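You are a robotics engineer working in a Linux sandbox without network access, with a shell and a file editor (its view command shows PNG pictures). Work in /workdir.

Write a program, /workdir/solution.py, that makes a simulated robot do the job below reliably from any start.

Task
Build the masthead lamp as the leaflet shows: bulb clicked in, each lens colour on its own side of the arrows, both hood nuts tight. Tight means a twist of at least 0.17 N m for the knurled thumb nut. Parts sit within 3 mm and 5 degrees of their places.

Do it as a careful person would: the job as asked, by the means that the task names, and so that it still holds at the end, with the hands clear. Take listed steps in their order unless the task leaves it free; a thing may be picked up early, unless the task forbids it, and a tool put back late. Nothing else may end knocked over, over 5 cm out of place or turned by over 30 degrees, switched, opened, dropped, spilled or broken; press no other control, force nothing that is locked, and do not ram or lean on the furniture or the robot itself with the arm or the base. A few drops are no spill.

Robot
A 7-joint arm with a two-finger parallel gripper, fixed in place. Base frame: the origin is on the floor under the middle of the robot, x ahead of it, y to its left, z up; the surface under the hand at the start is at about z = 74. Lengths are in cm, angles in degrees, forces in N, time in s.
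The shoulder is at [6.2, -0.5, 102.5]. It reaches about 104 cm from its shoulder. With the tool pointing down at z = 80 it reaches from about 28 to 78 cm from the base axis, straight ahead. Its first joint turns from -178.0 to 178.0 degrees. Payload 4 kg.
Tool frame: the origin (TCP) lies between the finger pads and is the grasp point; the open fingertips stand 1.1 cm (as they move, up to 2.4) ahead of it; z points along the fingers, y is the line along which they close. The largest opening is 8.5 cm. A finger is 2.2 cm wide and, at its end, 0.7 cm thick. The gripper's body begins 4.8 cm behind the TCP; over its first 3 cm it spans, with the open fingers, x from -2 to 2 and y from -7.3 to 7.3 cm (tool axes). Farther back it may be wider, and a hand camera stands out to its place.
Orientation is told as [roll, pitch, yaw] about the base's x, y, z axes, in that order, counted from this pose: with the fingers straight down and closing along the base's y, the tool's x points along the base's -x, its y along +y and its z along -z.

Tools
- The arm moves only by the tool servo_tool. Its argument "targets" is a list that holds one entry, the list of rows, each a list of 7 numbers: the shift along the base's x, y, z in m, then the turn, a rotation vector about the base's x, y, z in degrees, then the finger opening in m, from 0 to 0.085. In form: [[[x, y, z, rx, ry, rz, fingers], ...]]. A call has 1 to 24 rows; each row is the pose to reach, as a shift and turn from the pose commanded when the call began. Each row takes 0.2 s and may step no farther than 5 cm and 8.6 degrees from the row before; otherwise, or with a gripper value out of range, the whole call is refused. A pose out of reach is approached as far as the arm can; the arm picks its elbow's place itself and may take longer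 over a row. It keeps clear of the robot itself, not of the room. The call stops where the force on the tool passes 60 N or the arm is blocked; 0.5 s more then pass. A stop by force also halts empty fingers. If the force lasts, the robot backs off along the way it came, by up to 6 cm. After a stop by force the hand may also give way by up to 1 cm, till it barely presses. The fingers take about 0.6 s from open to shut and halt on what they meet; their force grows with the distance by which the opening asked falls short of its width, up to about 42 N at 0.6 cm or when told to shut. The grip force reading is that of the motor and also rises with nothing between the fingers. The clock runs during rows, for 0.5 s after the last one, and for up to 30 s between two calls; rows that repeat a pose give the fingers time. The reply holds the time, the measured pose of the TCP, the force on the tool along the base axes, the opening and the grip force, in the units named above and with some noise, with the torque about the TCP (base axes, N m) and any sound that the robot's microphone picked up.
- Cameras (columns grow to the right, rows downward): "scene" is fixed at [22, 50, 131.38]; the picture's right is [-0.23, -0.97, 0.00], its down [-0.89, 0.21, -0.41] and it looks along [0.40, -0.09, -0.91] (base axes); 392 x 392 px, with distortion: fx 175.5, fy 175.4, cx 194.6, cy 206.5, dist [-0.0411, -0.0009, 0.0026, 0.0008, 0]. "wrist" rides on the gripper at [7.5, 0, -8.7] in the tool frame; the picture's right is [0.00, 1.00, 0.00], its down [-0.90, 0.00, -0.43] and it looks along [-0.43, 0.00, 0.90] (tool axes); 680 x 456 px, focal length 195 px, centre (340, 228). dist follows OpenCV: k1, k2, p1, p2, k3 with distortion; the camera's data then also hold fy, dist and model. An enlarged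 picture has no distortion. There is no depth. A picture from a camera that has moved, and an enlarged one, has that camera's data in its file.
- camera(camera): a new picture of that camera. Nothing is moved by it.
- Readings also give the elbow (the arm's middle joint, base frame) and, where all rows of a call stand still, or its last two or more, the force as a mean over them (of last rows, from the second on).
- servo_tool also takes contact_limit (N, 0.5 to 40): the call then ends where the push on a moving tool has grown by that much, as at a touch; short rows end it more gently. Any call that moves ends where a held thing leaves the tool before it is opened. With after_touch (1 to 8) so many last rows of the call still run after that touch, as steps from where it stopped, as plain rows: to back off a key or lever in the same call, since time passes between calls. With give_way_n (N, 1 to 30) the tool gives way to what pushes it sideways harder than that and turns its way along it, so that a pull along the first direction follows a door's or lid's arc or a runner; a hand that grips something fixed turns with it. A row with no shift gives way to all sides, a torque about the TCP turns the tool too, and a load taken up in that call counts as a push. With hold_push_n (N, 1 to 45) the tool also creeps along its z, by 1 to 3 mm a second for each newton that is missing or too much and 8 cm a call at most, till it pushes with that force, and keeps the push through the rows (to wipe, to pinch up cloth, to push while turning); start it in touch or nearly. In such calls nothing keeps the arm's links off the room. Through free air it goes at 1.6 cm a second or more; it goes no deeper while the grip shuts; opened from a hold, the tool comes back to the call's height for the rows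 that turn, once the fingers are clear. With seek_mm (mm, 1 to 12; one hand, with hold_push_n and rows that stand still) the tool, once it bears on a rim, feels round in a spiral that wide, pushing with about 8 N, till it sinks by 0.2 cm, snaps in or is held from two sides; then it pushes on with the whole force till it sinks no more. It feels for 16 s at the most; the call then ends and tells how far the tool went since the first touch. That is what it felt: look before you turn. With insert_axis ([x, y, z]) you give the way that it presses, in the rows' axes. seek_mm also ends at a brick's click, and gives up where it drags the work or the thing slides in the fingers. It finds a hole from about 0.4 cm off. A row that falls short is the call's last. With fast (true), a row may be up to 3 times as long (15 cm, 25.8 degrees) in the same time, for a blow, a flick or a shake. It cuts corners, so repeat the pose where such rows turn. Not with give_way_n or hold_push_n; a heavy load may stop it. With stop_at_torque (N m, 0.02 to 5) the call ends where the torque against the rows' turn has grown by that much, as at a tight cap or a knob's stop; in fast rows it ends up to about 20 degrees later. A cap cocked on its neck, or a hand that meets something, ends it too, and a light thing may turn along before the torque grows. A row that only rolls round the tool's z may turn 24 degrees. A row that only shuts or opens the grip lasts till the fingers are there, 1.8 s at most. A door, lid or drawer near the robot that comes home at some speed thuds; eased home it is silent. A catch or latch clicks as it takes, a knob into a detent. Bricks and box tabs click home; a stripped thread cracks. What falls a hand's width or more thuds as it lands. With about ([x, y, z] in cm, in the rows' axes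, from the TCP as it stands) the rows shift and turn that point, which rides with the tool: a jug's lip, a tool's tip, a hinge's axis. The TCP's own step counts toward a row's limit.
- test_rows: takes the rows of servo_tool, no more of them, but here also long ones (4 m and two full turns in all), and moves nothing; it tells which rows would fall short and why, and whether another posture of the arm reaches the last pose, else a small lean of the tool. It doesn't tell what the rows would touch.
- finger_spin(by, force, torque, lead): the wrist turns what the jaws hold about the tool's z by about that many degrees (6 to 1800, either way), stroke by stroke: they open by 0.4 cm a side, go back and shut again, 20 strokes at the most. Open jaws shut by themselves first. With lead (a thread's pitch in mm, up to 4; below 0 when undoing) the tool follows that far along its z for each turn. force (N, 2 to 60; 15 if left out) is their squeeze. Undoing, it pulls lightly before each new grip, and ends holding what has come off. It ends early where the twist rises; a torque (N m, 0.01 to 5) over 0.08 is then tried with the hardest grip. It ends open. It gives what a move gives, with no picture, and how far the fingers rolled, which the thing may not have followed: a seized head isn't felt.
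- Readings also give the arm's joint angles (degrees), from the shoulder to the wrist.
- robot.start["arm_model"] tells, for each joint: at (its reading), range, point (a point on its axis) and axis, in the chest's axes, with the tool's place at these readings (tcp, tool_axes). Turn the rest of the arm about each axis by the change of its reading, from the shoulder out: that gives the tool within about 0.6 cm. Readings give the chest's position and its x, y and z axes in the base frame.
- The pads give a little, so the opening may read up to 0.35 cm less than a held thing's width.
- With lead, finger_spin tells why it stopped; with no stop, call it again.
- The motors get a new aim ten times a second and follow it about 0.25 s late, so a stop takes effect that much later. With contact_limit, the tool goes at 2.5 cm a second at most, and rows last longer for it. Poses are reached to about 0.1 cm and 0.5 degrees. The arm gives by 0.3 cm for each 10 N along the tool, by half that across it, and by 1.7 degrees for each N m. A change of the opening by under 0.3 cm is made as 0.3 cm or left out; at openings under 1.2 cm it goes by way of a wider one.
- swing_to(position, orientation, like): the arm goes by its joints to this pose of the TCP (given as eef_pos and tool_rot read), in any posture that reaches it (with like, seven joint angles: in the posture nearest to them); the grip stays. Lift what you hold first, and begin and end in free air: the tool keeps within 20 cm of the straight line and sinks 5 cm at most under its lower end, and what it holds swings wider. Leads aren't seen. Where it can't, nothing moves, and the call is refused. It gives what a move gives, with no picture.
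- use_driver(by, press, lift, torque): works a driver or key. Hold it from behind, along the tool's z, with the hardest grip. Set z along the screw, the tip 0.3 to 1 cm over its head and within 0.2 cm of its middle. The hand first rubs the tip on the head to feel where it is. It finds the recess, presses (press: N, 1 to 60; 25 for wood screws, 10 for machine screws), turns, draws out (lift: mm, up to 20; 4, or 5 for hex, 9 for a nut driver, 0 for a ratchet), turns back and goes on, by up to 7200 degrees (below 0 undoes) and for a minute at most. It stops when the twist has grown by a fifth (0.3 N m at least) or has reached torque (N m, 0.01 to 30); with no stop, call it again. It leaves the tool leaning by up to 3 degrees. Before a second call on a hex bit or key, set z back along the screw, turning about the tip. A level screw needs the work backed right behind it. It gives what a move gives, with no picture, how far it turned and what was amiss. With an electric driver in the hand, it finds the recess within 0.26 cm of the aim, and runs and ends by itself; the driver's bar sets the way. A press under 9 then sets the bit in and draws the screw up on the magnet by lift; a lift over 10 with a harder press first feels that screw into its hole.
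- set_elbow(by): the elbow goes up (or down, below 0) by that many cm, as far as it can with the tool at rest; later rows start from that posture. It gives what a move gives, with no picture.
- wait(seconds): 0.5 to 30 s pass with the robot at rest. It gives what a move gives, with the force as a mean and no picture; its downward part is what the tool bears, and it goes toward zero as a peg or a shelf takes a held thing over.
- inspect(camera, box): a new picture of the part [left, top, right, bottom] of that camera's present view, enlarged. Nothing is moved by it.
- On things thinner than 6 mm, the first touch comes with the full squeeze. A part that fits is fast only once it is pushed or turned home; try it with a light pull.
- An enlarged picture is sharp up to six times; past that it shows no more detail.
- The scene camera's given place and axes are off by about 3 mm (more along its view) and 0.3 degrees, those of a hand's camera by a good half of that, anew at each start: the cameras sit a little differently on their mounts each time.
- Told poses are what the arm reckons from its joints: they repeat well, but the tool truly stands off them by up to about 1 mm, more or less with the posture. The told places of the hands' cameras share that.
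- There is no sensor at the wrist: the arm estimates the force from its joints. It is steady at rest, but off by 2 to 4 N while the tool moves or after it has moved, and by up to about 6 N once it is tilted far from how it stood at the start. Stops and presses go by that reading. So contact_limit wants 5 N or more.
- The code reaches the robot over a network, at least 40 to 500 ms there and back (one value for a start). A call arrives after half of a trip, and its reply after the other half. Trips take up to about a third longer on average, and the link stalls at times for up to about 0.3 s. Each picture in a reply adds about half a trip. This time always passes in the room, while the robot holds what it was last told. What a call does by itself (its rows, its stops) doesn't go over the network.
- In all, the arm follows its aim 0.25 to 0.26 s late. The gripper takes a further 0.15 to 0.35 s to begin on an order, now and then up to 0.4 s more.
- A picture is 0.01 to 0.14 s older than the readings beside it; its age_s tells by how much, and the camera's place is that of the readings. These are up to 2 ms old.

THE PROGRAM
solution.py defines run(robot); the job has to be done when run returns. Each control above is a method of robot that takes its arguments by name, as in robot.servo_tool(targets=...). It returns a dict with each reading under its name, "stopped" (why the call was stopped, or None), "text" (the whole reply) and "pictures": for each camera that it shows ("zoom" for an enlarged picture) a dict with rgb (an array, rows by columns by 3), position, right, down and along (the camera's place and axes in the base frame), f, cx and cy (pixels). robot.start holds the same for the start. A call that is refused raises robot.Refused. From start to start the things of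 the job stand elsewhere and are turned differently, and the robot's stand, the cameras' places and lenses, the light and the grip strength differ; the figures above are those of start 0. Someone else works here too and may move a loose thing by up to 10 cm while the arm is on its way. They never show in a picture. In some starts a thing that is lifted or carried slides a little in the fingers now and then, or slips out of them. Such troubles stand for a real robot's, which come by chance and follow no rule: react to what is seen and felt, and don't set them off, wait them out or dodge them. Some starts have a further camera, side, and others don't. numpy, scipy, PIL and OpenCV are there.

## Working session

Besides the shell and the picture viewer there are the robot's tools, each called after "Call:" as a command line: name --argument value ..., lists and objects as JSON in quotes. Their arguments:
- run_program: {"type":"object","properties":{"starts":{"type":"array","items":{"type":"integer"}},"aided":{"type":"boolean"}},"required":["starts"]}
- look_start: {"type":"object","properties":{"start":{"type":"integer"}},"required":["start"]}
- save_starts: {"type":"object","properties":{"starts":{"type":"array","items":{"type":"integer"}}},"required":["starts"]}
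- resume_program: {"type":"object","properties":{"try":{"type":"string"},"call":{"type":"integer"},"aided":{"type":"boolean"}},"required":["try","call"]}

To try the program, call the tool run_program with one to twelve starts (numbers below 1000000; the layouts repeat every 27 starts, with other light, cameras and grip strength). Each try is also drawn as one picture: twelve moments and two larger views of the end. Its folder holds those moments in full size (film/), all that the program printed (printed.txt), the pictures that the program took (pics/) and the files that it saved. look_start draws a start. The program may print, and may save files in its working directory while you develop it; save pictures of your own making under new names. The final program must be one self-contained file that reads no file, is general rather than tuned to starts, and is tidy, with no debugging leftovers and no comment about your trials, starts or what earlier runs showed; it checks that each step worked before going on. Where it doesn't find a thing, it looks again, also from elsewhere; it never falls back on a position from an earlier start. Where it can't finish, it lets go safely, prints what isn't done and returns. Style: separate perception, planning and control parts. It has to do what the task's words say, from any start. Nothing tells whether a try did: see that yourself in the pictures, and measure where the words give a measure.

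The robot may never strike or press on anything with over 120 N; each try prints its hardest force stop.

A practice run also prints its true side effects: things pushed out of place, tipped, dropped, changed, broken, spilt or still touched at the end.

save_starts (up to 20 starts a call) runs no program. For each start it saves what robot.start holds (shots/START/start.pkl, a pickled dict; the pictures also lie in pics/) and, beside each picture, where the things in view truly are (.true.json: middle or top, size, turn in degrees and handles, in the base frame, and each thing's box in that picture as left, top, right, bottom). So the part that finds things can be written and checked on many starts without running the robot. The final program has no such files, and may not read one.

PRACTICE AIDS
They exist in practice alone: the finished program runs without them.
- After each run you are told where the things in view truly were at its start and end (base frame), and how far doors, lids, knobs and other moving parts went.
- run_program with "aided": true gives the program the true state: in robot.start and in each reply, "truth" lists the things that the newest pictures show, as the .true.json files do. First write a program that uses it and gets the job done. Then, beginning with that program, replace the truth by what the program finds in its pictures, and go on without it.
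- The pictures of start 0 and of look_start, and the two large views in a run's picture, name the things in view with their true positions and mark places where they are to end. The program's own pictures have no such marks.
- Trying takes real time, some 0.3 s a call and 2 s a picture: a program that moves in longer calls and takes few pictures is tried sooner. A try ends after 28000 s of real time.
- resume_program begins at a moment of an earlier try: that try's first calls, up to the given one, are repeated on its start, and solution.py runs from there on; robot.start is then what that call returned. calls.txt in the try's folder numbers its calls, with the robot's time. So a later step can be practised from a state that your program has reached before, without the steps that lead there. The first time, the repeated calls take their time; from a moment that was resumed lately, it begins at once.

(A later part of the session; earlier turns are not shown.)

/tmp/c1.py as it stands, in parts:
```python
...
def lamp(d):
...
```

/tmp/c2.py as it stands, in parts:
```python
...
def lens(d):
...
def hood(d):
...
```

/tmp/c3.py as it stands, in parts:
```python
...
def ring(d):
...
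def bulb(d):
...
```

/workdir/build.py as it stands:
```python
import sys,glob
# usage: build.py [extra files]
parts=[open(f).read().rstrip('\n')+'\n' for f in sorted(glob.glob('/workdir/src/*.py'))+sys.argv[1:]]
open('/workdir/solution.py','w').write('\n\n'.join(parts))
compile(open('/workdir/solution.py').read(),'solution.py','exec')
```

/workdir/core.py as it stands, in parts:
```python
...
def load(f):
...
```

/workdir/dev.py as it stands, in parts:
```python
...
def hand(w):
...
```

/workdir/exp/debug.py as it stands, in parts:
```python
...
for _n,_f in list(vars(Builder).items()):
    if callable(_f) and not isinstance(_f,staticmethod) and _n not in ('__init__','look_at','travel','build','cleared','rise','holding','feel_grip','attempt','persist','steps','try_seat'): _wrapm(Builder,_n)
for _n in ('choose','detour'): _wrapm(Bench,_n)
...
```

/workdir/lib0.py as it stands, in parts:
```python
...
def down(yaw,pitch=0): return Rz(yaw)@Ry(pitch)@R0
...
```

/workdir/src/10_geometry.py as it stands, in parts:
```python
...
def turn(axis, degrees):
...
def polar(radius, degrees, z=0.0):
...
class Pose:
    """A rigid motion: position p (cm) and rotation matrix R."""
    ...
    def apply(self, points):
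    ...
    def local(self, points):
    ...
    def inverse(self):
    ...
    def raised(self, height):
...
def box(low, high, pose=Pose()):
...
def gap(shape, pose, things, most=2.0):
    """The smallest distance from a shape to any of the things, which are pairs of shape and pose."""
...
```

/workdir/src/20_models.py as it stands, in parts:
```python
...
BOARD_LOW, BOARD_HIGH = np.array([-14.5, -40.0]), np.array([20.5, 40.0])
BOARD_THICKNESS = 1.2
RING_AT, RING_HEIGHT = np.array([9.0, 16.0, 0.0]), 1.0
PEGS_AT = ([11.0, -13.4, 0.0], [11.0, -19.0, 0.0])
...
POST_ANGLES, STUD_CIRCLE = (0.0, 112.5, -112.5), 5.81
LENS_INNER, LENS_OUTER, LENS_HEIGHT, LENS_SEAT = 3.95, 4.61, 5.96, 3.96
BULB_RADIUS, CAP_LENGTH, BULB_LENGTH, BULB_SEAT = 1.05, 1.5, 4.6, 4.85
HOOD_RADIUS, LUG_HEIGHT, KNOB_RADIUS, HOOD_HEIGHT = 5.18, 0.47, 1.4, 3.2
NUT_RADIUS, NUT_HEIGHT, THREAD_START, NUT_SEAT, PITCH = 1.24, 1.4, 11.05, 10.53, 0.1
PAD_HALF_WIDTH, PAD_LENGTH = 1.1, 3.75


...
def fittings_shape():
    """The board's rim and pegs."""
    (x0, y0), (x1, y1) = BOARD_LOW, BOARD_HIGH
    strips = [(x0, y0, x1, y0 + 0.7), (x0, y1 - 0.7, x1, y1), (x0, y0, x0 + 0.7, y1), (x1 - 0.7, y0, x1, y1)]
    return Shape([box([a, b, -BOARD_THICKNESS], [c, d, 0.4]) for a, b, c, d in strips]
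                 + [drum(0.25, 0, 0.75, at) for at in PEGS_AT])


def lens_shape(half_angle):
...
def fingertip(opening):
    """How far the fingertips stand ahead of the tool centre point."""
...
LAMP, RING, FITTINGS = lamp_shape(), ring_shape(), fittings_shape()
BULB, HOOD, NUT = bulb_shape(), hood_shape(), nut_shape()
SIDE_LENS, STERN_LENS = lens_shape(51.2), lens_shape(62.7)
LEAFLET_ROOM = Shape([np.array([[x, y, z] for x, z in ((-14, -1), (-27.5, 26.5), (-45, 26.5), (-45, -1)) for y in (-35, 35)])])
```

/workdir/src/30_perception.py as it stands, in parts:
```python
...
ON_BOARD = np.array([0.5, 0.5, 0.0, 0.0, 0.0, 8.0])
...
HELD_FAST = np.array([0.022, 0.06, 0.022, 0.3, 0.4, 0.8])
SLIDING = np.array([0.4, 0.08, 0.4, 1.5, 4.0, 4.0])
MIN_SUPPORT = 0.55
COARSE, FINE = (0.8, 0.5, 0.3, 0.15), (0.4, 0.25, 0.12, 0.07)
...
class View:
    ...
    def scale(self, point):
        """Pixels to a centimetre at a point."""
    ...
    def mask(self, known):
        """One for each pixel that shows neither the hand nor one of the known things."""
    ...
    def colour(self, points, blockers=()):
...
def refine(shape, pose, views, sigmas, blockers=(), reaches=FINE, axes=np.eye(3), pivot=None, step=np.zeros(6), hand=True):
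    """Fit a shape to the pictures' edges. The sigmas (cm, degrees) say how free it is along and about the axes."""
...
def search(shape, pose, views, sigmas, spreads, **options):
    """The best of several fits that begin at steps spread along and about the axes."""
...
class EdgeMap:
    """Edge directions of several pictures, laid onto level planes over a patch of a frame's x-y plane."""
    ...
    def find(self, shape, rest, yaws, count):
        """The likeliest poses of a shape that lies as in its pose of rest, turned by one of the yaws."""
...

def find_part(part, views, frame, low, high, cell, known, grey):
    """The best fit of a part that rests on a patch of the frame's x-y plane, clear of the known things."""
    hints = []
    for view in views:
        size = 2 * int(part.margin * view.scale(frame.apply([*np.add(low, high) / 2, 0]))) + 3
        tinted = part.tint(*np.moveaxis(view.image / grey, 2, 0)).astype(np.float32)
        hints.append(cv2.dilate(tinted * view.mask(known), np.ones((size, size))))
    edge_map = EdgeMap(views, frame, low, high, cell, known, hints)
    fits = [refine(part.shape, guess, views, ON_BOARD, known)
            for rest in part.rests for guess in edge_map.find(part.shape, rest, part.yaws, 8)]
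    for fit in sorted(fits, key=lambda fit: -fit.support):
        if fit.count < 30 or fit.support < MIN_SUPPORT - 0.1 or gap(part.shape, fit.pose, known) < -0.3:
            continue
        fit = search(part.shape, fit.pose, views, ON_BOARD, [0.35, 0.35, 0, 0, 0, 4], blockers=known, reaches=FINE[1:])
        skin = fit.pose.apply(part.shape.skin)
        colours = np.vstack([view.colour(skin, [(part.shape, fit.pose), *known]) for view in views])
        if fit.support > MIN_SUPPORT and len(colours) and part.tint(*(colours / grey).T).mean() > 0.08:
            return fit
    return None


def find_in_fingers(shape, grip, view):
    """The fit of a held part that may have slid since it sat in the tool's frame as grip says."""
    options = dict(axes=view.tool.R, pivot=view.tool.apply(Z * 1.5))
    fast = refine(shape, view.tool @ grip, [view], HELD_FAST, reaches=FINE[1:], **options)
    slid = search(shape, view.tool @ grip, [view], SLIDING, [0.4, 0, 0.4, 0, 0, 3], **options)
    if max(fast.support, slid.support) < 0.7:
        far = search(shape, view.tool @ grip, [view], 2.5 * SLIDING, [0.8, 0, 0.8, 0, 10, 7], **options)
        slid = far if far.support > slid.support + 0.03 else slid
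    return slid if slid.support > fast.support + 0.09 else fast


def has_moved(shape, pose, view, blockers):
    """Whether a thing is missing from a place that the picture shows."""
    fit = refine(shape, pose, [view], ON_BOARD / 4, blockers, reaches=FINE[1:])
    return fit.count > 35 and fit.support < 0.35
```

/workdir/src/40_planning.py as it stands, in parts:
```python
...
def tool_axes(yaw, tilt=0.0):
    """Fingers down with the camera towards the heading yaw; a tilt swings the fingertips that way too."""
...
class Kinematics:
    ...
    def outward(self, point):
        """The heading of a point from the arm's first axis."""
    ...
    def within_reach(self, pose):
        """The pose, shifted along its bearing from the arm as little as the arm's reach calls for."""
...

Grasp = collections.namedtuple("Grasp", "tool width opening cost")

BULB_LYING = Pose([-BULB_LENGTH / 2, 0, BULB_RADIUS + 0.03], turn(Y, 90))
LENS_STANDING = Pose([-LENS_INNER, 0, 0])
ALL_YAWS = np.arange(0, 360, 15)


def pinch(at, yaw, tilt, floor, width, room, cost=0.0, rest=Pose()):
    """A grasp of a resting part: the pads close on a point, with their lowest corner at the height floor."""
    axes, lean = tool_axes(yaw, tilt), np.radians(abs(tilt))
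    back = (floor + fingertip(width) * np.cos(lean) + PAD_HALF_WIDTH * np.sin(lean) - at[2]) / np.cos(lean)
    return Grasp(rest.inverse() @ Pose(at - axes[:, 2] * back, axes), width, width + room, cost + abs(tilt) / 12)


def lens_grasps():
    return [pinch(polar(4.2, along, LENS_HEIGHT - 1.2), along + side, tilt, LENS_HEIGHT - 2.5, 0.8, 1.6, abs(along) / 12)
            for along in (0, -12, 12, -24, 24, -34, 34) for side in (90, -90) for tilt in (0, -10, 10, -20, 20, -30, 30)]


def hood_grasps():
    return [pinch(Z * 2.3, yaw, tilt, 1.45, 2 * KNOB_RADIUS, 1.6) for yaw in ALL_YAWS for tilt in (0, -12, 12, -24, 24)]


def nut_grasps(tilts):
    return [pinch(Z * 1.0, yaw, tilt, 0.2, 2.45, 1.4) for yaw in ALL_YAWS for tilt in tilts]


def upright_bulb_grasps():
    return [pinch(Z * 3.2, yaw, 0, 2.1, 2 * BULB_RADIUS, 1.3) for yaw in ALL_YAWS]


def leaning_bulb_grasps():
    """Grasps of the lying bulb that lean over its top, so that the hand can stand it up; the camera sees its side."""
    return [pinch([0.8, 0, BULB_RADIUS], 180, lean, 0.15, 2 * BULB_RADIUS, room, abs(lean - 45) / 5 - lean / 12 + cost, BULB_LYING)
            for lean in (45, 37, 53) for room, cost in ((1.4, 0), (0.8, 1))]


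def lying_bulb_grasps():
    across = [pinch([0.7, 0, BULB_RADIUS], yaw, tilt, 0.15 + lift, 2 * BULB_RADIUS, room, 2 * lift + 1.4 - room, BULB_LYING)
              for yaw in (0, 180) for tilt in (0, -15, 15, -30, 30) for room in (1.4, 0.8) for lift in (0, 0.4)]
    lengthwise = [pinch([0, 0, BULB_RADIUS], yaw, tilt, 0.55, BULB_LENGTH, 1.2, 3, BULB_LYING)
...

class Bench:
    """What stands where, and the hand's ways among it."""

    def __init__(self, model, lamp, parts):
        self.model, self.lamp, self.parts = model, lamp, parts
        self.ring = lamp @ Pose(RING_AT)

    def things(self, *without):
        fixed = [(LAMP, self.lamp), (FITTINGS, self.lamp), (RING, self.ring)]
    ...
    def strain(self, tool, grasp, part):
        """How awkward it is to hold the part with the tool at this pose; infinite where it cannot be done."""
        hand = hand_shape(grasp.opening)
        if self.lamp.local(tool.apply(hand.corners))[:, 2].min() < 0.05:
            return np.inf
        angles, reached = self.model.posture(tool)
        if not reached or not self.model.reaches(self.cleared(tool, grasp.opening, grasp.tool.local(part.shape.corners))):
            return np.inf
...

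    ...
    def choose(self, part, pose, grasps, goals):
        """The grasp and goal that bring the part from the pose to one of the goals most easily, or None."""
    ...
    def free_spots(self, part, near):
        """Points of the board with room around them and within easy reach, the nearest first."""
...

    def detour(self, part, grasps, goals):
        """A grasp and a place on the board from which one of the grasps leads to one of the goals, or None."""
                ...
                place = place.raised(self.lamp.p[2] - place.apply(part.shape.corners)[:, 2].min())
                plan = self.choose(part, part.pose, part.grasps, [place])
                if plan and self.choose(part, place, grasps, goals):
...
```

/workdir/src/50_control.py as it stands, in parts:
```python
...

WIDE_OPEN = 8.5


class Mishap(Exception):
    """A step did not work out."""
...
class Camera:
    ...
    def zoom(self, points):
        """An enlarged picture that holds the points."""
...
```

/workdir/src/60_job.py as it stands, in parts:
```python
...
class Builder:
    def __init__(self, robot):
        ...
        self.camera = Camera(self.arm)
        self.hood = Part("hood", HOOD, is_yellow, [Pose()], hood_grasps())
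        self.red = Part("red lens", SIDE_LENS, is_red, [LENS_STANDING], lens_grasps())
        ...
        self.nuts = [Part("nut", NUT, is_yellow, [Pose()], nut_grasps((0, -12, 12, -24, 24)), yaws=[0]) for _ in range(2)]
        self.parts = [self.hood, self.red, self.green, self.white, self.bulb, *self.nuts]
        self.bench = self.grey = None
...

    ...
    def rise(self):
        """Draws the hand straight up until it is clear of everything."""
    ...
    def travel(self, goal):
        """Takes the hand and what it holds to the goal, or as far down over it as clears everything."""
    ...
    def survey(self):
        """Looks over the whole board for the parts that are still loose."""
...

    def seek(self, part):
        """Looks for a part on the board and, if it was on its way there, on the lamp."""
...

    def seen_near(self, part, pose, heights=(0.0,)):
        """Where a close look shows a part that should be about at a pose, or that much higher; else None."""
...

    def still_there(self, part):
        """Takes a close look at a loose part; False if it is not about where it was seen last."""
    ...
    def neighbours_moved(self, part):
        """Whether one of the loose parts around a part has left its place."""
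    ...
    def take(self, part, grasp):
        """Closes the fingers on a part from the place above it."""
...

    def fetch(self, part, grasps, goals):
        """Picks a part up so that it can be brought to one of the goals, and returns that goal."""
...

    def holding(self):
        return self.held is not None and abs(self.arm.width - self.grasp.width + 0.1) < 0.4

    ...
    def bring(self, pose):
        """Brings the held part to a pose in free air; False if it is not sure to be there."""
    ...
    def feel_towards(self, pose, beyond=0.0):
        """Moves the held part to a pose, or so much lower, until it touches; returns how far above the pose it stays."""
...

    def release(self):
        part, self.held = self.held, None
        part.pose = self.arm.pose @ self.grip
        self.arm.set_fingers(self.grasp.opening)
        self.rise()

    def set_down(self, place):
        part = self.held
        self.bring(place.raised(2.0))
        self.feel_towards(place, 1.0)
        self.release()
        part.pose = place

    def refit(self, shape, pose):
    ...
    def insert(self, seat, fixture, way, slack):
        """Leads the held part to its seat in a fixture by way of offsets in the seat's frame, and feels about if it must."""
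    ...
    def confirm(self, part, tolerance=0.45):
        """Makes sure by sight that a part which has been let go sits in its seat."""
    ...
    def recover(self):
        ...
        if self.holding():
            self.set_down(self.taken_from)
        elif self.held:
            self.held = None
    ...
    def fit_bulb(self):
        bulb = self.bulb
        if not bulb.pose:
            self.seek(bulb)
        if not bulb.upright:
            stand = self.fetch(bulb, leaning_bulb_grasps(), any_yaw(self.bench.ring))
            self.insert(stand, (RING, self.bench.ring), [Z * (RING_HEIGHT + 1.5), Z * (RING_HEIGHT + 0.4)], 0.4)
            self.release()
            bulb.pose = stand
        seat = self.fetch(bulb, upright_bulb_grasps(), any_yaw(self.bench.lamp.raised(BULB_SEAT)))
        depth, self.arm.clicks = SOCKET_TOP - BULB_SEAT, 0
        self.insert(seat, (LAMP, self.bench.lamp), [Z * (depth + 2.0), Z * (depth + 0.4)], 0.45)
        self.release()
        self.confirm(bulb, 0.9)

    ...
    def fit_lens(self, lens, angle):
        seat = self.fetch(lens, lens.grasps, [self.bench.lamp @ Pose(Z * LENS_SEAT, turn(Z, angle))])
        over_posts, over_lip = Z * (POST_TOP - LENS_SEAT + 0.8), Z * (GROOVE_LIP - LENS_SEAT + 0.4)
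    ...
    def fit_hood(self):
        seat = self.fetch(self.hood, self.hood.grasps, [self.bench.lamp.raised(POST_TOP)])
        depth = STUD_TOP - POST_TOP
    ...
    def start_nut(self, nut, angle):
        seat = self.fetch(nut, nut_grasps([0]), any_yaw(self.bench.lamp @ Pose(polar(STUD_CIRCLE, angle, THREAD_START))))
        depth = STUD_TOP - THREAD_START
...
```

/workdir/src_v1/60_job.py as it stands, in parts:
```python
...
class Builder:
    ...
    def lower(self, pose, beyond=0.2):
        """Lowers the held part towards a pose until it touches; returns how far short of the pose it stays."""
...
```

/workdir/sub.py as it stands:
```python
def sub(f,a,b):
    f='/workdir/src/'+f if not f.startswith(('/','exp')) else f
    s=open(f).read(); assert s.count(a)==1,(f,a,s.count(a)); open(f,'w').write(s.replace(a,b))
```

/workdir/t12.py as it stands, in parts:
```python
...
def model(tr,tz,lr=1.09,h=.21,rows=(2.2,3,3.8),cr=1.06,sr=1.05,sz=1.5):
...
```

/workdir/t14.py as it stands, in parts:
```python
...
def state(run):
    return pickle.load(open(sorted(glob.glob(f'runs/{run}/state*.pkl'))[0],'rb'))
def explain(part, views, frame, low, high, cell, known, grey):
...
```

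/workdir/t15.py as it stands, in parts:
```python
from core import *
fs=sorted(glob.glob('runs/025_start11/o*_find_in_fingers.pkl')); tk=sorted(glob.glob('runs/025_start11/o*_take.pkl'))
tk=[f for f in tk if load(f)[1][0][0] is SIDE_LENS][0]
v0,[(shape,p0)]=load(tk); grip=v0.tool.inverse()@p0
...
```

View /workdir/v/a.jpg

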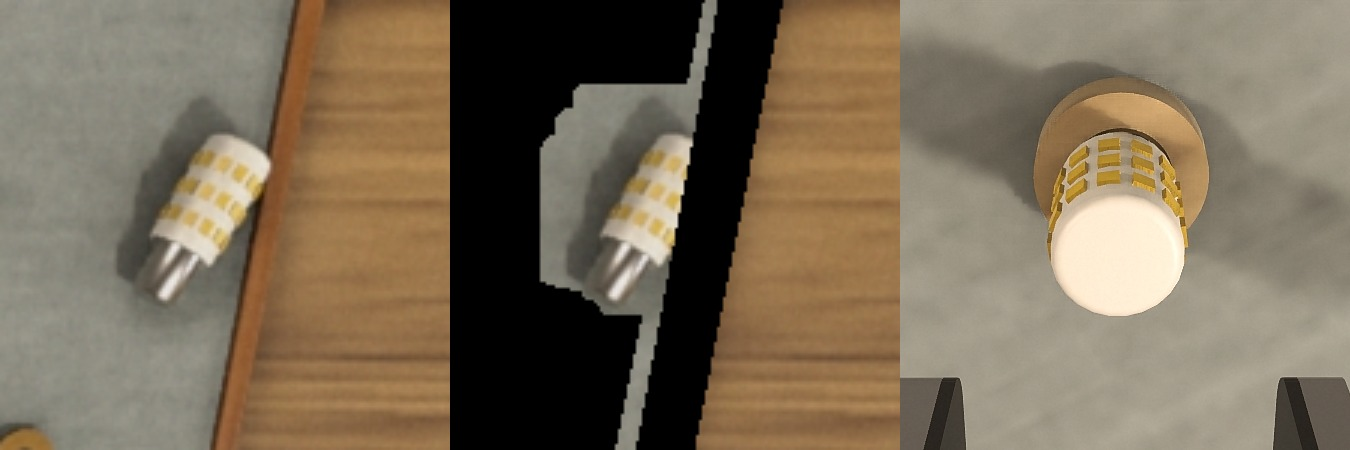

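```bash
cd /workdir && sed -i 's/o\*_take.pkl/o*_has_moved.pkl/; s/is SIDE_LENS\]\[0\]/is SIDE_LENS and load(f)[0].focal>200][0]/' t15.py && python3 t15.py
```

```text
runs/025_start11/o023_find_in_fingers.pkl
  0.00 0.68/61 [0.32 0.03 0.2 ] [ 0.1  -2.58  3.13]
  0.35 0.82/60 [0.02 0.03 1.25] [-0.23 -1.44  0.67]
  0.70 0.86/62 [-0.04  0.04  1.45] [-0.26 -1.11 -0.  ]
  1.05 0.87/62 [-0.06  0.04  1.52] [-0.26 -1.01 -0.3 ]
  1.40 0.87/62 [-0.06  0.04  1.53] [-0.27 -1.01 -0.36]
  1.75 0.87/62 [-0.08  0.05  1.57] [-0.28 -0.99 -0.48]
  2.10 0.87/62 [-0.08  0.05  1.59] [-0.3  -0.96 -0.63]
runs/025_start11/o026_find_in_fingers.pkl
  0.00 0.65/61 [0.3  0.02 0.24] [ 0.36 -2.73  2.97]
  0.35 0.80/61 [0.04 0.03 1.12] [ 0.12 -1.92  0.63]
  0.70 0.85/61 [-0.06  0.03  1.48] [ 0.02 -1.41 -0.2 ]
  1.05 0.85/61 [-0.07  0.03  1.51] [ 0.   -1.35 -0.28]
  1.40 0.84/61 [-0.07  0.04  1.52] [ 0.01 -1.35 -0.39]
  1.75 0.84/62 [-0.08  0.04  1.54] [-0.   -1.34 -0.49]
  2.10 0.85/62 [-0.1   0.04  1.6 ] [-0.03 -1.25 -0.66]
runs/025_start11/o029_find_in_fingers.pkl
  0.00 0.69/61 [0.31 0.03 0.18] [ 0.39 -2.93  3.01]
  0.35 0.79/61 [0.05 0.03 1.07] [ 0.12 -2.09  0.81]
  0.70 0.85/61 [-0.06  0.03  1.48] [-0.03 -1.53 -0.15]
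  1.05 0.85/61 [-0.06  0.04  1.48] [ 0.   -1.49 -0.28]
  1.40 0.85/61 [-0.07  0.04  1.51] [-0.01 -1.47 -0.38]
  1.75 0.86/62 [-0.08  0.04  1.55] [-0.02 -1.41 -0.51]
  2.10 0.86/62 [-0.1   0.04  1.6 ] [-0.03 -1.34 -0.64]
runs/025_start11/o032_find_in_fingers.pkl
  0.00 0.67/61 [0.26 0.02 0.24] [ 0.45 -3.37  3.14]
  0.35 0.75/61 [0.01 0.02 1.13] [ 0.22 -2.52  1.07]
  0.70 0.82/61 [-0.09  0.02  1.46] [ 0.08 -1.92  0.2 ]
  1.05 0.82/61 [-0.1   0.03  1.49] [ 0.07 -1.85  0.04]
  1.40 0.84/61 [-0.22  0.02  1.66] [ 0.29 -2.83 -0.85]
  1.75 0.84/61 [-0.24  0.02  1.7 ] [ 0.23 -2.86 -1.05]
  2.10 0.84/62 [-0.26  0.03  1.74] [ 0.11 -3.03 -1.2 ]
```

View /workdir/v/a.jpg

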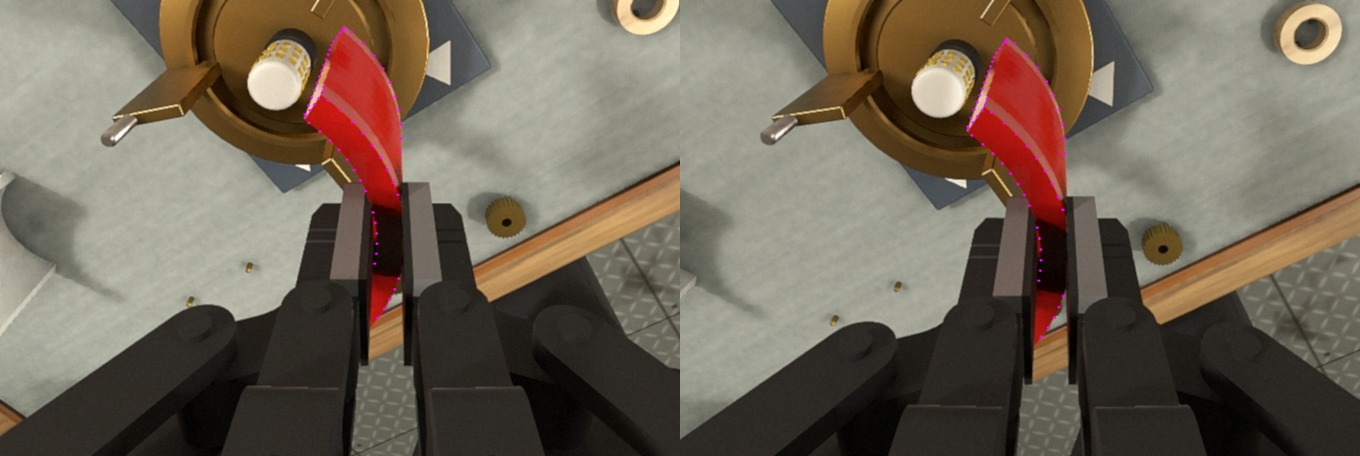

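```bash
cd /workdir && cp -r src src_v2 && cat > /tmp/e.py <<'EOF'
from sub import sub
# ---- models
sub('20_models.py','BOARD_THICKNESS = 1.2\n','BOARD_THICKNESS, RIM_HEIGHT = 1.2, 0.4\n')
sub('20_models.py','box([a, b, -BOARD_THICKNESS], [c, d, 0.4])','box([a, b, 0], [c, d, RIM_HEIGHT])')
sub('20_models.py','LENS_INNER, LENS_OUTER, LENS_HEIGHT, LENS_SEAT = 3.95, 4.61, 5.96, 3.96\n','LENS_INNER, LENS_OUTER, LENS_HEIGHT, LENS_SEAT = 3.95, 4.61, 5.96, 3.96\nSIDE_HALF_ANGLE, STERN_HALF_ANGLE = 51.2, 62.7\n')
sub('20_models.py','lens_shape(51.2), lens_shape(62.7)','lens_shape(SIDE_HALF_ANGLE), lens_shape(STERN_HALF_ANGLE)')
sub('20_models.py','PAD_HALF_WIDTH, PAD_LENGTH = 1.1, 3.75\n','PAD_HALF_WIDTH, PAD_LENGTH, WIDE_OPEN = 1.1, 3.75, 8.5\n')
sub('50_control.py','''WIDE_OPEN = 8.5


''','')
# ---- perception
s=open('/workdir/src/30_perception.py').read()
a=s.index('def find_part('); b=s.index('def has_moved(')
s=s[:a]+'''def find_part(part, views, frame, low, high, cell, known, grey):
    """The pose of a part that rests on a patch of the frame's x-y plane, clear of the known things, or None."""
    shape, hints = part.shape, []
    for view in views:
        size = 2 * int(part.margin * view.scale(frame.apply([*np.add(low, high) / 2, 0]))) + 3
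        tinted = part.tint(*np.moveaxis(view.image / grey, 2, 0)).astype(np.float32)
        hints.append(cv2.dilate(tinted * view.mask(known), np.ones((size, size))))
    edge_map = EdgeMap(views, frame, low, high, cell, known, hints)

    def polished(fit):
        if fit.support < GOOD_SUPPORT:
            fit = search(shape, fit.pose, views, ON_BOARD, [0.8, 0.8, 0, 0, 0, 0], blockers=known)
        return search(shape, fit.pose, views, ON_BOARD, [0.35, 0.35, 0, 0, 0, 4], blockers=known, reaches=FINE[1:])

    def plausible(fit):
        colours = np.vstack([view.colour(fit.pose.apply(shape.skin), [(shape, fit.pose), *known]) for view in views])
        return (fit.support > MIN_SUPPORT and fit.count >= 30 and gap(shape, fit.pose, known) > -0.3
                and len(colours) > 0 and part.tint(*(colours / grey).T).mean() > 0.08)

    def best_of(guesses):
        rough = sorted((refine(shape, guess, views, ON_BOARD, known) for guess in guesses), key=lambda fit: -fit.support)
        rough = [fit for i, fit in enumerate(rough) if fit.support > 0.33 and fit.count >= 30
                 and all(np.linalg.norm(fit.pose.p - other.pose.p) > 0.4 for other in rough[:i])]
        return next(filter(plausible, map(polished, rough[:4])), None)

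    fits = [best_of(edge_map.find(shape, rest.pose, rest.yaws, 8)) for rest in part.rests]
    best = max(filter(None, fits), key=lambda fit: fit.support, default=None)
    same = part.pose and best_of([part.pose])
    return same if same and (not best or same.support > best.support - 0.04) else best


def find_in_fingers(shape, grip, view):
    """The fit of a held part that may have slid since it sat in the tool's frame as grip says."""
    pose, options = view.tool @ grip, dict(axes=view.tool.R, pivot=view.tool.apply(Z * 1.5))
    fast = refine(shape, pose, [view], HELD_FAST, reaches=FINE[1:], **options)
    slid = max((search(shape, pose.raised(-sag), [view], SLIDING, [0.4, 0, 0, 0, 0, 3], **options)
                for sag in (-0.3, 0.0, 0.4, 0.8, 1.3, 1.8)), key=lambda fit: fit.support)
    if max(fast.support, slid.support) < GOOD_SUPPORT:
        turned = search(shape, pose, [view], 2.5 * SLIDING, [0.8, 0, 0.8, 0, 10, 7], **options)
        slid = turned if turned.support > slid.support + 0.03 else slid
    return slid if slid.support > fast.support + 0.09 else fast


'''+s[b:]
s=s.replace('MIN_SUPPORT = 0.55','MIN_SUPPORT, GOOD_SUPPORT = 0.55, 0.72').replace('"""The pose of a part that rests','"""The best fit of a part that rests')
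open('/workdir/src/30_perception.py','w').write(s)
# ---- planning
s=open('/workdir/src/40_planning.py').read()
a=s.index('Grasp = collections'); b=s.index('class Bench:')
s=s[:a]+'''Grasp = collections.namedtuple("Grasp", "tool width opening cost")

# A way for a part to lie on the board: the yaws to look for, the grasps that shift it, the grasps that
# lean over it so that the hand can give it a quarter turn, and the poses that this turn leads to.
Rest = collections.namedtuple("Rest", "pose yaws grasps leaning turned", defaults=((), ()))

ALL_YAWS, FINE_YAWS = np.arange(0, 360, 15), np.arange(0, 360, 7.5)
ON_ITS_SIDE = turn(Y, 90)


def any_yaw(pose):
    return [pose @ Pose(R=turn(Z, yaw)) for yaw in ALL_YAWS]


def pinch(at, yaw, tilt, floor, width, room, cost=0.0, rest=Pose()):
    """A grasp of a resting part: the pads close on a point, with their lowest corner at the height floor."""
    axes, lean = tool_axes(yaw, tilt), np.radians(abs(tilt))
    back = (floor + fingertip(width) * np.cos(lean) + PAD_HALF_WIDTH * np.sin(lean) - at[2]) / np.cos(lean)
    tool = rest.inverse() @ Pose(at - axes[:, 2] * back, axes)
    return Grasp(tool, width, min(width + room, WIDE_OPEN), cost + abs(tilt) / 12)


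def hood_rests():
    grasps = [pinch(Z * 2.3, yaw, tilt, 1.45, 2 * KNOB_RADIUS, 1.6) for yaw in ALL_YAWS for tilt in (0, -12, 12, -24, 24)]
    return [Rest(Pose(), FINE_YAWS, grasps)]


def lens_rests(half_angle):
    """A lens stands, or lies as an arch on its two straight edges, or lies on its back."""
    standing = Pose([-LENS_INNER, 0, 0])
    grasps = [pinch(polar(4.2, along, LENS_HEIGHT - 1.2), along + side, tilt, LENS_HEIGHT - 2.5, 0.8, 1.6, abs(along) / 12)
              for along in (0, -12, 12, -24, 24, -34, 34) for side in (90, -90) for tilt in (0, -10, 10, -20, 20, -30, 30)]
    rests = [Rest(standing, FINE_YAWS, grasps)]
    arch = Pose([-LENS_HEIGHT / 2, 0, -polar(LENS_INNER, half_angle)[0]], turn(X, 180) @ ON_ITS_SIDE)
    for pose in (arch, Pose([-LENS_HEIGHT / 2, 0, LENS_OUTER], ON_ITS_SIDE)):
        _, half_width, edge = np.abs(pose.apply(polar(LENS_OUTER, half_angle)))
        floor = max(0.08, edge - 1.3)
        grasps = [pinch(Z * edge, yaw, 0, floor, 2 * half_width, 1.3, 1, pose) for yaw in (0, 180)]
        grasps += [pinch(Z * 1.5, yaw, tilt, 0.3, LENS_HEIGHT, 1.3, 0, pose) for yaw in (90, -90) for tilt in (0, -15, 15)]
        leaning = [pinch([0.6, 0, floor], yaw, tilt, floor, 2 * half_width, 1.3, 0, pose) for yaw, tilt in ((180, 45), (0, -45))]
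        rests.append(Rest(pose, FINE_YAWS[:24], grasps, leaning, [standing]))
    return rests


def bulb_rests():
    lying, width = Pose([-BULB_LENGTH / 2, 0, BULB_RADIUS + 0.03], ON_ITS_SIDE), 2 * BULB_RADIUS
    upright = [pinch(Z * 3.2, yaw, 0, 2.1, width, 1.3) for yaw in ALL_YAWS]
    across = [pinch([0.7, 0, BULB_RADIUS], yaw, tilt, 0.15 + lift, width, room, 2 * lift + 1.4 - room, lying)
              for yaw in (0, 180) for tilt in (0, -15, 15, -30, 30) for room in (1.4, 0.8) for lift in (0, 0.4)]
    lengthwise = [pinch([0, 0, BULB_RADIUS], yaw, tilt, 0.55, BULB_LENGTH, 1.2, 3, lying)
                  for yaw in (90, -90) for tilt in (0, -15, 15)]
    leaning = [pinch([0.8, 0, BULB_RADIUS], 180, lean, 0.15, width, room, abs(lean - 45) / 5 - lean / 12 + cost, lying)
               for lean in (45, 37, 53) for room, cost in ((1.4, 0), (0.8, 1))]
    return [Rest(Pose(), [0], upright), Rest(lying, FINE_YAWS, across + lengthwise, leaning)]


def nut_grasps(tilts, rest=Pose()):
    return [pinch(Z * 1.0, yaw, tilt, 0.2, NUT_WIDTH, 1.4, 0, rest) for yaw in ALL_YAWS for tilt in tilts]


def nut_rests():
    """A nut stands on its collar, or on its rim, or lies upside down."""
    on_rim, upside_down = Pose([-0.9, 0, NUT_RADIUS], ON_ITS_SIDE), Pose(Z * NUT_HEIGHT, turn(Y, 180))
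    tilts, leans = (0, -12, 12, -24, 24), ((180, 45), (0, -45))
    rim_grasps = [pinch(Z * NUT_RADIUS, yaw, tilt, 0.3, width, 1.4, 0, on_rim)
                  for yaw, width in ((0, NUT_WIDTH), (180, NUT_WIDTH), (90, NUT_HEIGHT), (-90, NUT_HEIGHT)) for tilt in tilts]
    rim_leaning = [pinch([-0.45, 0, NUT_RADIUS], yaw, tilt, 0.1, NUT_WIDTH, 1.4, 0, on_rim) for yaw, tilt in leans]
    top_leaning = [pinch(Z * 1.15, bearing + yaw, tilt, 0.08, NUT_WIDTH, 1.4, 0, upside_down)
                   for bearing in ALL_YAWS[::2] for yaw, tilt in leans]
    return [Rest(Pose(), [0], nut_grasps(tilts)),
            Rest(on_rim, ALL_YAWS, rim_grasps, rim_leaning, [Pose()]),
            Rest(upside_down, [0], nut_grasps(tilts, upside_down), top_leaning, any_yaw(on_rim)[::2])]


class Part:
    """A loose part: how it looks and may lie, and where it was last seen."""

    def __init__(self, name, shape, tint, rests, margin=0.5):
        self.name, self.shape, self.tint, self.rests, self.margin = name, shape, tint, rests, margin
        self.pose = self.seat = None
        self.fitted = False

    @property
    def rest(self):
        return max(self.rests, key=lambda rest: rest.pose.R[2] @ self.pose.R[2])

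    @property
    def upright(self):
        return self.rest is self.rests[0]


'''+s[b:]
open('/workdir/src/40_planning.py','w').write(s)
sub('20_models.py','NUT_RADIUS, NUT_HEIGHT, THREAD_START, NUT_SEAT, PITCH = 1.24, 1.4, 11.05, 10.53, 0.1','NUT_RADIUS, NUT_WIDTH, NUT_HEIGHT = 1.24, 2.45, 1.4\nTHREAD_START, NUT_SEAT, PITCH = 11.05, 10.53, 0.1')
EOF
python3 - <<'EOF'
import sys; sys.path.insert(0,'/workdir')
exec(open('/tmp/e.py').read())
EOF
cat t10.py
```

```text
from core import *
import re
def scene(s):
    T=truth(s); st=pickle.load(open(f'shots/{s}/start.pkl','rb'))
    L=lamp_of(T)
    if L is None:
        b=[t for t in T if 'board' in t['name']]
        if not b: return None
        R=turn(Z,b[0]['yaw']-90); L=Pose(np.r_[b[0]['centre'][:2],75.2]-R@[3,0,0],R)
    class R_: start=st
    B=Builder(R_); B.bench=Bench(B.model,L,B.parts); k=0
    for t in T:
        c=np.r_[t['centre'][:2],75.2]; n=t['name']; y=t.get('yaw',0)
        if 'lens' in n:
            p={'red':B.red,'gre':B.green,'whi':B.white}[n[:3]]; p.pose=Pose(c-polar(3.2 if p is B.white else 3.5,y),turn(Z,y))
        elif 'hood' in n: B.hood.pose=Pose(c-polar(0.87,y-90),turn(Z,y-90))
        elif 'bulb' in n: B.bulb.pose=Pose(c,turn(Z,y))@BULB_LYING
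        elif 'nut' in n and k<2: B.nuts[k].pose=Pose(c); k+=1
    return B
def plan(B,part,grasps,goals):
    if not part.pose: return '?'
    t0=time.time(); out=''
    r=B.bench.choose(part,part.pose,grasps,goals)
    if not r:
        d=B.bench.detour(part,grasps,goals)
        if not d: return 'NONE!!'
        part.pose=d[1]; out=f'D{d[0].cost:.0f}>'; r=B.bench.choose(part,part.pose,grasps,goals)
    out+=f'{r[0].cost:.1f}/{B.bench.strain(part.pose@r[0].tool,r[0],part):.1f}/{B.bench.strain(r[1]@r[0].tool,r[0],part):.1f}'
    part.pose=r[1]
    return out+(f'({time.time()-t0:.0f}s)' if time.time()-t0>2 else '')
if __name__=='__main__':
  for s in range(27):
    B=scene(s)
    if not B: print(s,'no board'); continue
    L=B.bench.lamp; o=[plan(B,B.bulb,leaning_bulb_grasps(),any_yaw(B.bench.ring)),plan(B,B.bulb,upright_bulb_grasps(),any_yaw(L.raised(BULB_SEAT)))]
    for p,a in((B.red,56.25),(B.green,-56.25),(B.white,180)): o.append(plan(B,p,p.grasps,[L@Pose(Z*LENS_SEAT,turn(Z,a))]))
    o.append(plan(B,B.hood,B.hood.grasps,[L.raised(POST_TOP)]))
    for n,a in zip(B.nuts,POST_ANGLES[1:]): o.append(plan(B,n,nut_grasps([0]),any_yaw(L@Pose(polar(STUD_CIRCLE,a,THREAD_START)))))
    print(s,' | '.join(o))
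```

```bash
cd /workdir && cat > /tmp/e.py <<'EOF'
from sub import sub
sub('40_planning.py','pinch([-0.45, 0, NUT_RADIUS]','pinch([0.4, 0, NUT_RADIUS]')
sub('40_planning.py','pinch([0.6, 0, floor]','pinch([-1.2, 0, floor]')
sub('40_planning.py','''        if self.lamp.local(tool.apply(hand.corners))[:, 2].min() < 0.05:''','''        if abs(tool.R[2, 1]) > 0.2 or self.lamp.local(tool.apply(hand.corners))[:, 2].min() < 0.05:''')
sub('40_planning.py','''plan = self.choose(part, part.pose, part.grasps, [place])''','''plan = self.choose(part, part.pose, part.rest.grasps, [place])''')
sub('40_planning.py','''    def detour(self''','''    def stands(self, part):
        """Where a part that is not upright can be put after a quarter turn; the bulb stands only in the ring."""
        if part.shape is BULB:
            return any_yaw(self.ring)
        spots = self.free_spots(part, part.pose.apply(part.shape.middle))[:3]
        return [Pose(spot, turn(Z, yaw)) @ pose for spot in spots for yaw in ALL_YAWS[::2] for pose in part.rest.turned]

    def detour(self''')
s=open('/workdir/src/60_job.py').read()
a=s.index('        self.hood = Part('); b=s.index('        self.parts = [')
s=s[:a]+'''        self.hood = Part("hood", HOOD, is_yellow, hood_rests())
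        self.red = Part("red lens", SIDE_LENS, is_red, lens_rests(SIDE_HALF_ANGLE))
        self.green = Part("green lens", SIDE_LENS, is_green, lens_rests(SIDE_HALF_ANGLE))
        self.white = Part("white lens", STERN_LENS, is_white, lens_rests(STERN_HALF_ANGLE), margin=1.5)
        self.bulb = Part("bulb", BULB, is_yellow, bulb_rests(), margin=2.2)
        self.nuts = [Part("nut", NUT, is_yellow, nut_rests()) for _ in range(2)]
'''+s[b:]
a=s.index('    def seek('); b=s.index('    def seen_near(')
s=s[:a]+'''    def comb(self, part):
        """Goes over the board patch by patch, from close by, until a part shows; returns its pose or None."""
        for y, x in itertools.product((-30, -10, 10, 30), (-5, 12)):
            frame = self.bench.lamp @ Pose([x, y, 0])
            self.travel(self.model.within_reach(Pose(frame.p + Z * 16, tool_axes(self.model.outward(frame.p)))))
            view = self.camera.zoom(frame.apply(box([-13, -14, 0], [13, 14, 3])))
            fit = find_part(part, [view], frame, [-11, -12], [11, 12], 0.2, self.bench.things(part), self.grey)
            if fit:
                return fit.pose
        return None

    def seek(self, part):
        """Looks for a part all over the board, then at the seat it was on its way to, then more closely."""
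        self.survey()
        if not part.pose and part.seat:
            self.travel(self.model.within_reach(Pose(part.seat.p, self.arm.aim.R)))
            part.pose = self.seen_near(part, part.seat, (0.0, 0.7, 1.4, 2.1))
        part.pose = part.pose or self.comb(part)
        if not part.pose:
            raise Mishap(f"the {part.name} was not found")

'''+s[b:]
a=s.index('    def fetch('); b=s.index('    def holding(')
s=s[:a]+'''    def fetch(self, part, goals, grasps=None):
        """Picks a part up, stood upright or shifted first if need be, to bring it to one of the goals; returns that goal."""
        wary = 2
        for _ in range(12):
            if not part.pose:
                self.seek(part)
            upright = part.upright
            task = (grasps or part.rest.grasps, goals) if upright else (part.rest.leaning, self.bench.stands(part))
            direct = self.bench.choose(part, part.pose, *task)
            plan = direct or self.bench.detour(part, *task)
            if not plan:
                raise Mishap(f"there is no way to take the {part.name}")
            grasp, goal = plan
            self.rise()
            self.arm.opening = grasp.opening
            self.travel(part.pose @ grasp.tool)
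            if not self.still_there(part):
                continue
            if wary and self.neighbours_moved(part):
                wary, part.pose = wary - 1, None
                continue
            self.take(part, grasp)
            if direct and upright:
                return goal
            if direct and part is self.bulb:
                self.insert(goal, (RING, self.bench.ring), [Z * (RING_HEIGHT + 1.5), Z * (RING_HEIGHT + 0.4)], 0.4)
            else:
                self.lower(goal)
            self.release()
            part.pose = goal
        raise Mishap(f"the {part.name} could not be taken")

'''+s[b:]
open('/workdir/src/60_job.py','w').write(s)
sub('60_job.py','''    def set_down(self, place):
        part = self.held
        self.bring(place.raised(2.0))
        self.feel_towards(place, 1.0)
        self.release()
        part.pose = place
''','''    def lower(self, place):
        """Brings the held part over a place and down until it bears there."""
        self.bring(place.raised(2.0))
        self.feel_towards(place, 1.0)
''')
sub('60_job.py','''            self.set_down(self.taken_from)
''','''            part = self.held
            self.lower(self.taken_from)
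            self.release()
            part.pose = self.taken_from
''')
sub('60_job.py','''        bulb = self.bulb
        if not bulb.pose:
            self.seek(bulb)
        if not bulb.upright:
            stand = self.fetch(bulb, leaning_bulb_grasps(), any_yaw(self.bench.ring))
            self.insert(stand, (RING, self.bench.ring), [Z * (RING_HEIGHT + 1.5), Z * (RING_HEIGHT + 0.4)], 0.4)
            self.release()
            bulb.pose = stand
        seat = self.fetch(bulb, upright_bulb_grasps(), any_yaw(self.bench.lamp.raised(BULB_SEAT)))
''','''        seat = self.fetch(self.bulb, any_yaw(self.bench.lamp.raised(BULB_SEAT)))
''')
sub('60_job.py','self.confirm(bulb, 0.9)','self.confirm(self.bulb, 0.9)')
sub('60_job.py','self.fetch(lens, lens.grasps, [','self.fetch(lens, [')
sub('60_job.py','self.fetch(self.hood, self.hood.grasps, [','self.fetch(self.hood, [')
sub('60_job.py','''self.fetch(nut, nut_grasps([0]), any_yaw(self.bench.lamp @ Pose(polar(STUD_CIRCLE, angle, THREAD_START))))''','''self.fetch(nut, any_yaw(self.bench.lamp @ Pose(polar(STUD_CIRCLE, angle, THREAD_START))), nut_grasps([0]))''')
# release() takes the place where the part now is
sub('60_job.py','''    def release(self):
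        part, self.held = self.held, None
        part.pose = self.arm.pose @ self.grip
''','''    def release(self, place):
        """Lets go of the held part, which is then taken to be at the place, and draws the hand clear."""
        self.held.pose, self.held = place, None
''')
sub('60_job.py','''            self.release()
            part.pose = goal
''','''            self.release(goal)
''')
sub('60_job.py','''            part = self.held
            self.lower(self.taken_from)
            self.release()
            part.pose = self.taken_from
''','''            self.lower(self.taken_from)
            self.release(self.taken_from)
''')
sub('60_job.py','''TOUCH)
            self.release()''','''TOUCH)
            self.release(None)''')
s=open('/workdir/src/60_job.py').read()
s=s.replace('self.release()','self.release(seat)')
open('/workdir/src/60_job.py','w').write(s)
EOF
python3 - <<'EOF'
import sys; sys.path.insert(0,'/workdir')
exec(open('/tmp/e.py').read())
EOF
cat > t16.py <<'EOF'
# offline replay of the first survey of each run
from core import *
from multiprocessing import Pool
def one(run):
    st=pickle.load(open(sorted(glob.glob(f'runs/{run}/state*.pkl'))[0],'rb')); lamp=Pose(*st['lamp'])
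    class R_: start=pickle.load(open('shots/0/start.pkl','rb'))
    B=Builder(R_); B.bench=Bench(B.model,lamp,B.parts)
    views=[load(f)[0] for f in sorted(glob.glob(f'runs/{run}/o*survey.pkl'))[:3]]
    out=''; t0=time.process_time()
    old=[p[0] and Pose(*p[0]) for p in st['parts']]
    for i,part in enumerate(B.parts):
        fit=find_part(part,views,lamp,BOARD_LOW,BOARD_HIGH,0.25,B.bench.things(),st['grey']); part.pose=fit and fit.pose
        d=min([np.linalg.norm(o.p-fit.pose.p) for o in old if o]) if fit else 0
        out+=(f' {fit.support:.2f}r{[r is part.rest for r in part.rests].index(True)}'+(f'(d{d:.1f})' if d>0.25 else '')) if fit else ' NONE'
    return f'{run} {out} {time.process_time()-t0:.0f}s'
if __name__=='__main__':
    runs=[d[5:] for p in sys.argv[1:] for d in sorted(glob.glob(f'runs/{p}_start*'))]
    for l in Pool(os.cpu_count()).imap(one,runs): print(l,flush=True)
EOF
nproc; OMP_NUM_THREADS=1 python3 t16.py 021 022 025
```

```text
2
021_start0  0.81r0 0.87r0 0.77r0 0.82r0 0.70r1 0.78r0 0.75r0 35s
021_start7  0.74r0 0.81r0 0.80r0 0.81r0 0.69r1 0.74r0 0.74r0 33s
022_start16  0.75r0 0.77r0 0.75r0 0.78r0 0.66r1 0.77r0 0.66r0 35s
022_start19  0.77r0 0.86r0 0.78r0 0.82r0 0.73r1 0.76r0 0.74r0 36s
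022_start22  0.78r0 0.81r0 0.87r0 0.78r0 0.71r1 0.78r0 0.74r0 33s
022_start26  0.83r0 0.88r0 0.84r0 0.84r0 0.79r1 0.78r0 0.72r0 28s
022_start3  0.80r0 0.85r0 0.85r0 0.81r0 0.80r1 0.84r0 0.75r0 38s
022_start6  0.79r0 0.81r0 0.89r0 0.73r0 0.73r1 0.77r0 0.70r0 34s
025_start1  0.80r0 0.83r0 0.85r0 0.83r0 0.73r1 0.83r0 0.75r0 33s
025_start10  0.81r0 0.89r0 0.81r0 0.82r0 0.81r1 0.84r0 0.80r0 34s
025_start11  0.76r0 0.75r0 0.82r0 0.88r0 0.69r1 0.80r0 0.78r0 39s
025_start12  0.79r0 0.88r0 0.80r0 0.84r0 0.75r1 0.79r0 0.76r0 39s
025_start13  0.81r0 0.90r0 0.91r0 0.86r0 0.81r1 0.83r0 0.80r0 37s
025_start14  0.75r0 0.79r0 0.72r0 0.84r0 0.76r1 0.77r0 0.76r0 39s
025_start15  0.83r0 0.91r0 0.81r0 0.88r0 0.82r1 0.83r0 0.81r0 39s
025_start2  0.75r0 0.82r0 0.85r0 0.83r0 0.70r1 0.79r0 0.76r0 38s
025_start4  0.76r0 0.82r0 0.75r0 0.86r0 0.75r1 0.78r0 0.74r0 39s
025_start5  0.79r0 0.83r0 0.85r0 0.81r0 0.75r1 0.80r0 0.77r0 42s
025_start8  0.80r0 0.86r0 0.82r0 0.84r0 0.74r1(d11.5) 0.81r0 0.75r0 34s
025_start9  0.78r0 0.86r0 0.79r0 0.77r0 0.77r1 0.77r0 0.72r0 30s
```

```bash
cd /workdir && sed -i "s/'attempt','persist','steps','try_seat')/'attempt','persist','steps','try_seat','release')/" exp/debug.py && grep -n "fit_lens red" runs/025_start9/log.txt && python3 resume.py 025_start9 $(grep "fit_lens red" runs/025_start9/log.txt | head -1 | sed 's/\[\([0-9]*\) .*/\1/') 'def lay(part,k,grasps=None):
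    rest=part.rests[k]
    spots=b.bench.free_spots(part,part.pose.apply(part.shape.middle))[:3]
    goals=[Pose(s,turn(Z,y))@rest.pose for s in spots for y in range(10,360,30)]
    g=b.fetch(part,goals,rest.leaning); b.lower(g); b.release(g)
lay(b.red,1); lay(b.green,2); lay(b.white,1); lay(b.nuts[0],1)
n=b.nuts[1]; lay(n,1); b.still_there(n)
s=b.bench.free_spots(n,n.pose.p)[0]
rest=n.rests[1]
gs=[pinch([x,0,NUT_RADIUS],yaw,tilt,0.1,NUT_WIDTH,1.4,0,rest.pose) for x,yaw,tilt in ((-0.8,0,45),(-0.8,180,-45))]
plan=b.bench.choose(n,n.pose,gs,[Pose(s,turn(Z,y))@n.rests[2].pose for y in range(0,360,30)])
print(plan is not None)
if plan:
    b.arm.opening=plan[0].opening; b.travel(n.pose@plan[0].tool); b.take(n,plan[0]); b.lower(plan[1]); b.release(plan[1])
b.seek(b.red)
onward(3)'
```

```text
81:[75 144s] fit_lens red lens 56.25
```

Call:
resume_program --try "025_start9" --call 75

```text
start 9: the program ran to its end; ended at 188 s after 24 calls; force stops 0; side effects: none; picture: runs/026_start9/film.png
truly, at the start (base frame, cm): red sector lens middle [76.5, 10.9, 78.2], turned -76.0 degrees; green sector lens middle [35.2, 39.5, 78.2], turned 118.0 degrees; white sector lens middle [33.2, 27.9, 78.2], turned -89.0 degrees; lamp hood middle [60.6, 5.8, 76.8], turned -81.0 degrees; masthead bulb middle [57.9, 25.0, 76.2], turned -122.0 degrees; knurled thumb nut middle [24.7, 56.0, 75.9], turned 99.0 degrees; knurled thumb nut middle [34.7, 45.6, 75.9], turned -130.0 degrees; masthead lamp base middle [48.4, 34.3, 81.1], turned -45.0 degrees; lamp work board middle [46.3, 32.2, 75.1], turned -45.0 degrees
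truly, at the end (base frame, cm): red sector lens middle [61.8, 27.0, 76.2], turned 31.0 degrees; green sector lens middle [35.2, 39.5, 78.2], turned 118.0 degrees; white sector lens middle [33.2, 27.9, 78.2], turned -89.0 degrees; lamp hood middle [60.6, 5.8, 76.8], turned -81.0 degrees; masthead bulb middle [48.4, 34.3, 82.2], turned -120.0 degrees; knurled thumb nut middle [24.7, 56.0, 75.9], turned 99.0 degrees; knurled thumb nut middle [34.7, 45.6, 75.9], turned -130.0 degrees; masthead lamp base middle [48.4, 34.3, 81.1], turned -45.0 degrees; lamp work board middle [46.3, 32.2, 75.1], turned -45.0 degrees; masthead lamp leaflet middle [70.3, 52.3, 87.3], turned -54.0 degrees
99 Not done: the fingers do not hold the red lens
```

```bash
cd /workdir && python3 lg.py 026_start9 | cut -c1-150; tail -5 runs/026_start9/log.txt; python3 m.py v/a.jpg 2 $(ls runs/026_start9/o*.jpg | tail -4)
```

```text
== 026_start9
[75 144s] choose -> None 0.0s
[75 144s] detour -> ['G(tilt 10 cost 0.8 op 2.4)', 'P([-3.84 14.99 0. ] 58.5)'] 0.3s
[78 149s] find red lens ('0.85/88', 'P([-5.04 33.43 0. ] 58.9)')
[79 149s] refine HOOD 0.71/14 d(tool) [-0.01 -0.07 -0. ] [ 0.04 0. -0.25]
[79 149s] take red lens G(tilt 10 cost 0.8 op 2.4)
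[82 154s] refine SIDE_LENS 0.86/84 d(tool) [-0.02 -0.02 -0. ] [-0.02 0. 0.1 ]
[83 156s] lower P([-3.84 14.99 0. ] 58.5)
[86 161s] refine SIDE_LENS 0.65/61 d(tool) [ 0. -0.05 0.01] [-0.11 0.07 0.61]
[86 161s] search SIDE_LENS 0.80/61 d(tool) [-0.23 -0.1 0.48] [ 0.8 -1.13 0.6 ]
[86 161s] search SIDE_LENS 0.80/61 d(tool) [-0.18 -0.1 0.21] [ 0.82 -1.08 0.53]
[86 161s] search SIDE_LENS 0.80/61 d(tool) [-0.12 -0.1 -0.16] [ 0.84 -1.09 0.32]
[86 161s] search SIDE_LENS 0.79/61 d(tool) [-0.07 -0.1 -0.52] [ 0.87 -1.03 0.15]
[86 161s] search SIDE_LENS 0.79/61 d(tool) [ 0.01 -0.1 -0.96] [ 0.93 -0.98 -0.03]
[86 161s] search SIDE_LENS 0.66/62 d(tool) [-0.29 -0.11 -0.33] [ 1.08 -0.14 -2.88]
[89 166s] > touch at [-1.5 18.41 6.16] F [0.2, -0.5, 2.2] w 0.8 | stopped in row 11: touch
[89 169s] => -0.19
[91 173s] choose -> ['G(tilt 45 cost 3.8 op 8.5)', 'P([-0.28 20.44 -2.48] -125.2 tilt 90.0)'] 0.1s
[94 179s] find red lens ('0.77/80', 'P([-3.93 15.24 0. ] 58.4)')
[95 179s] refine HOOD 0.00/0 d(tool) [0. 0. 0.] [0. 0. 0.]
[95 179s] take red lens G(tilt 45 cost 3.8 op 8.5)
[98 186s] refine SIDE_LENS 0.63/51 d(tool) [ 0.06 -0.01 -0.06] [-0.28 0. -0.28]
[99 188s] MISHAP the fingers do not hold the red lens
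[95 179s]   => False
[95 179s]  take red lens G(tilt 45 cost 3.8 op 8.5)
[97 182s]     > servo_tool {'contact_limit': 7} at [-1.55 18.94  3.64] F [0.0, -1.0, 2.7] w 8.53 | 
[98 186s]   refine SIDE_LENS 0.63/51 d(tool) [ 0.06 -0.01 -0.06] [-0.28  0.   -0.28]
[99 188s]   MISHAP the fingers do not hold the red lens
```

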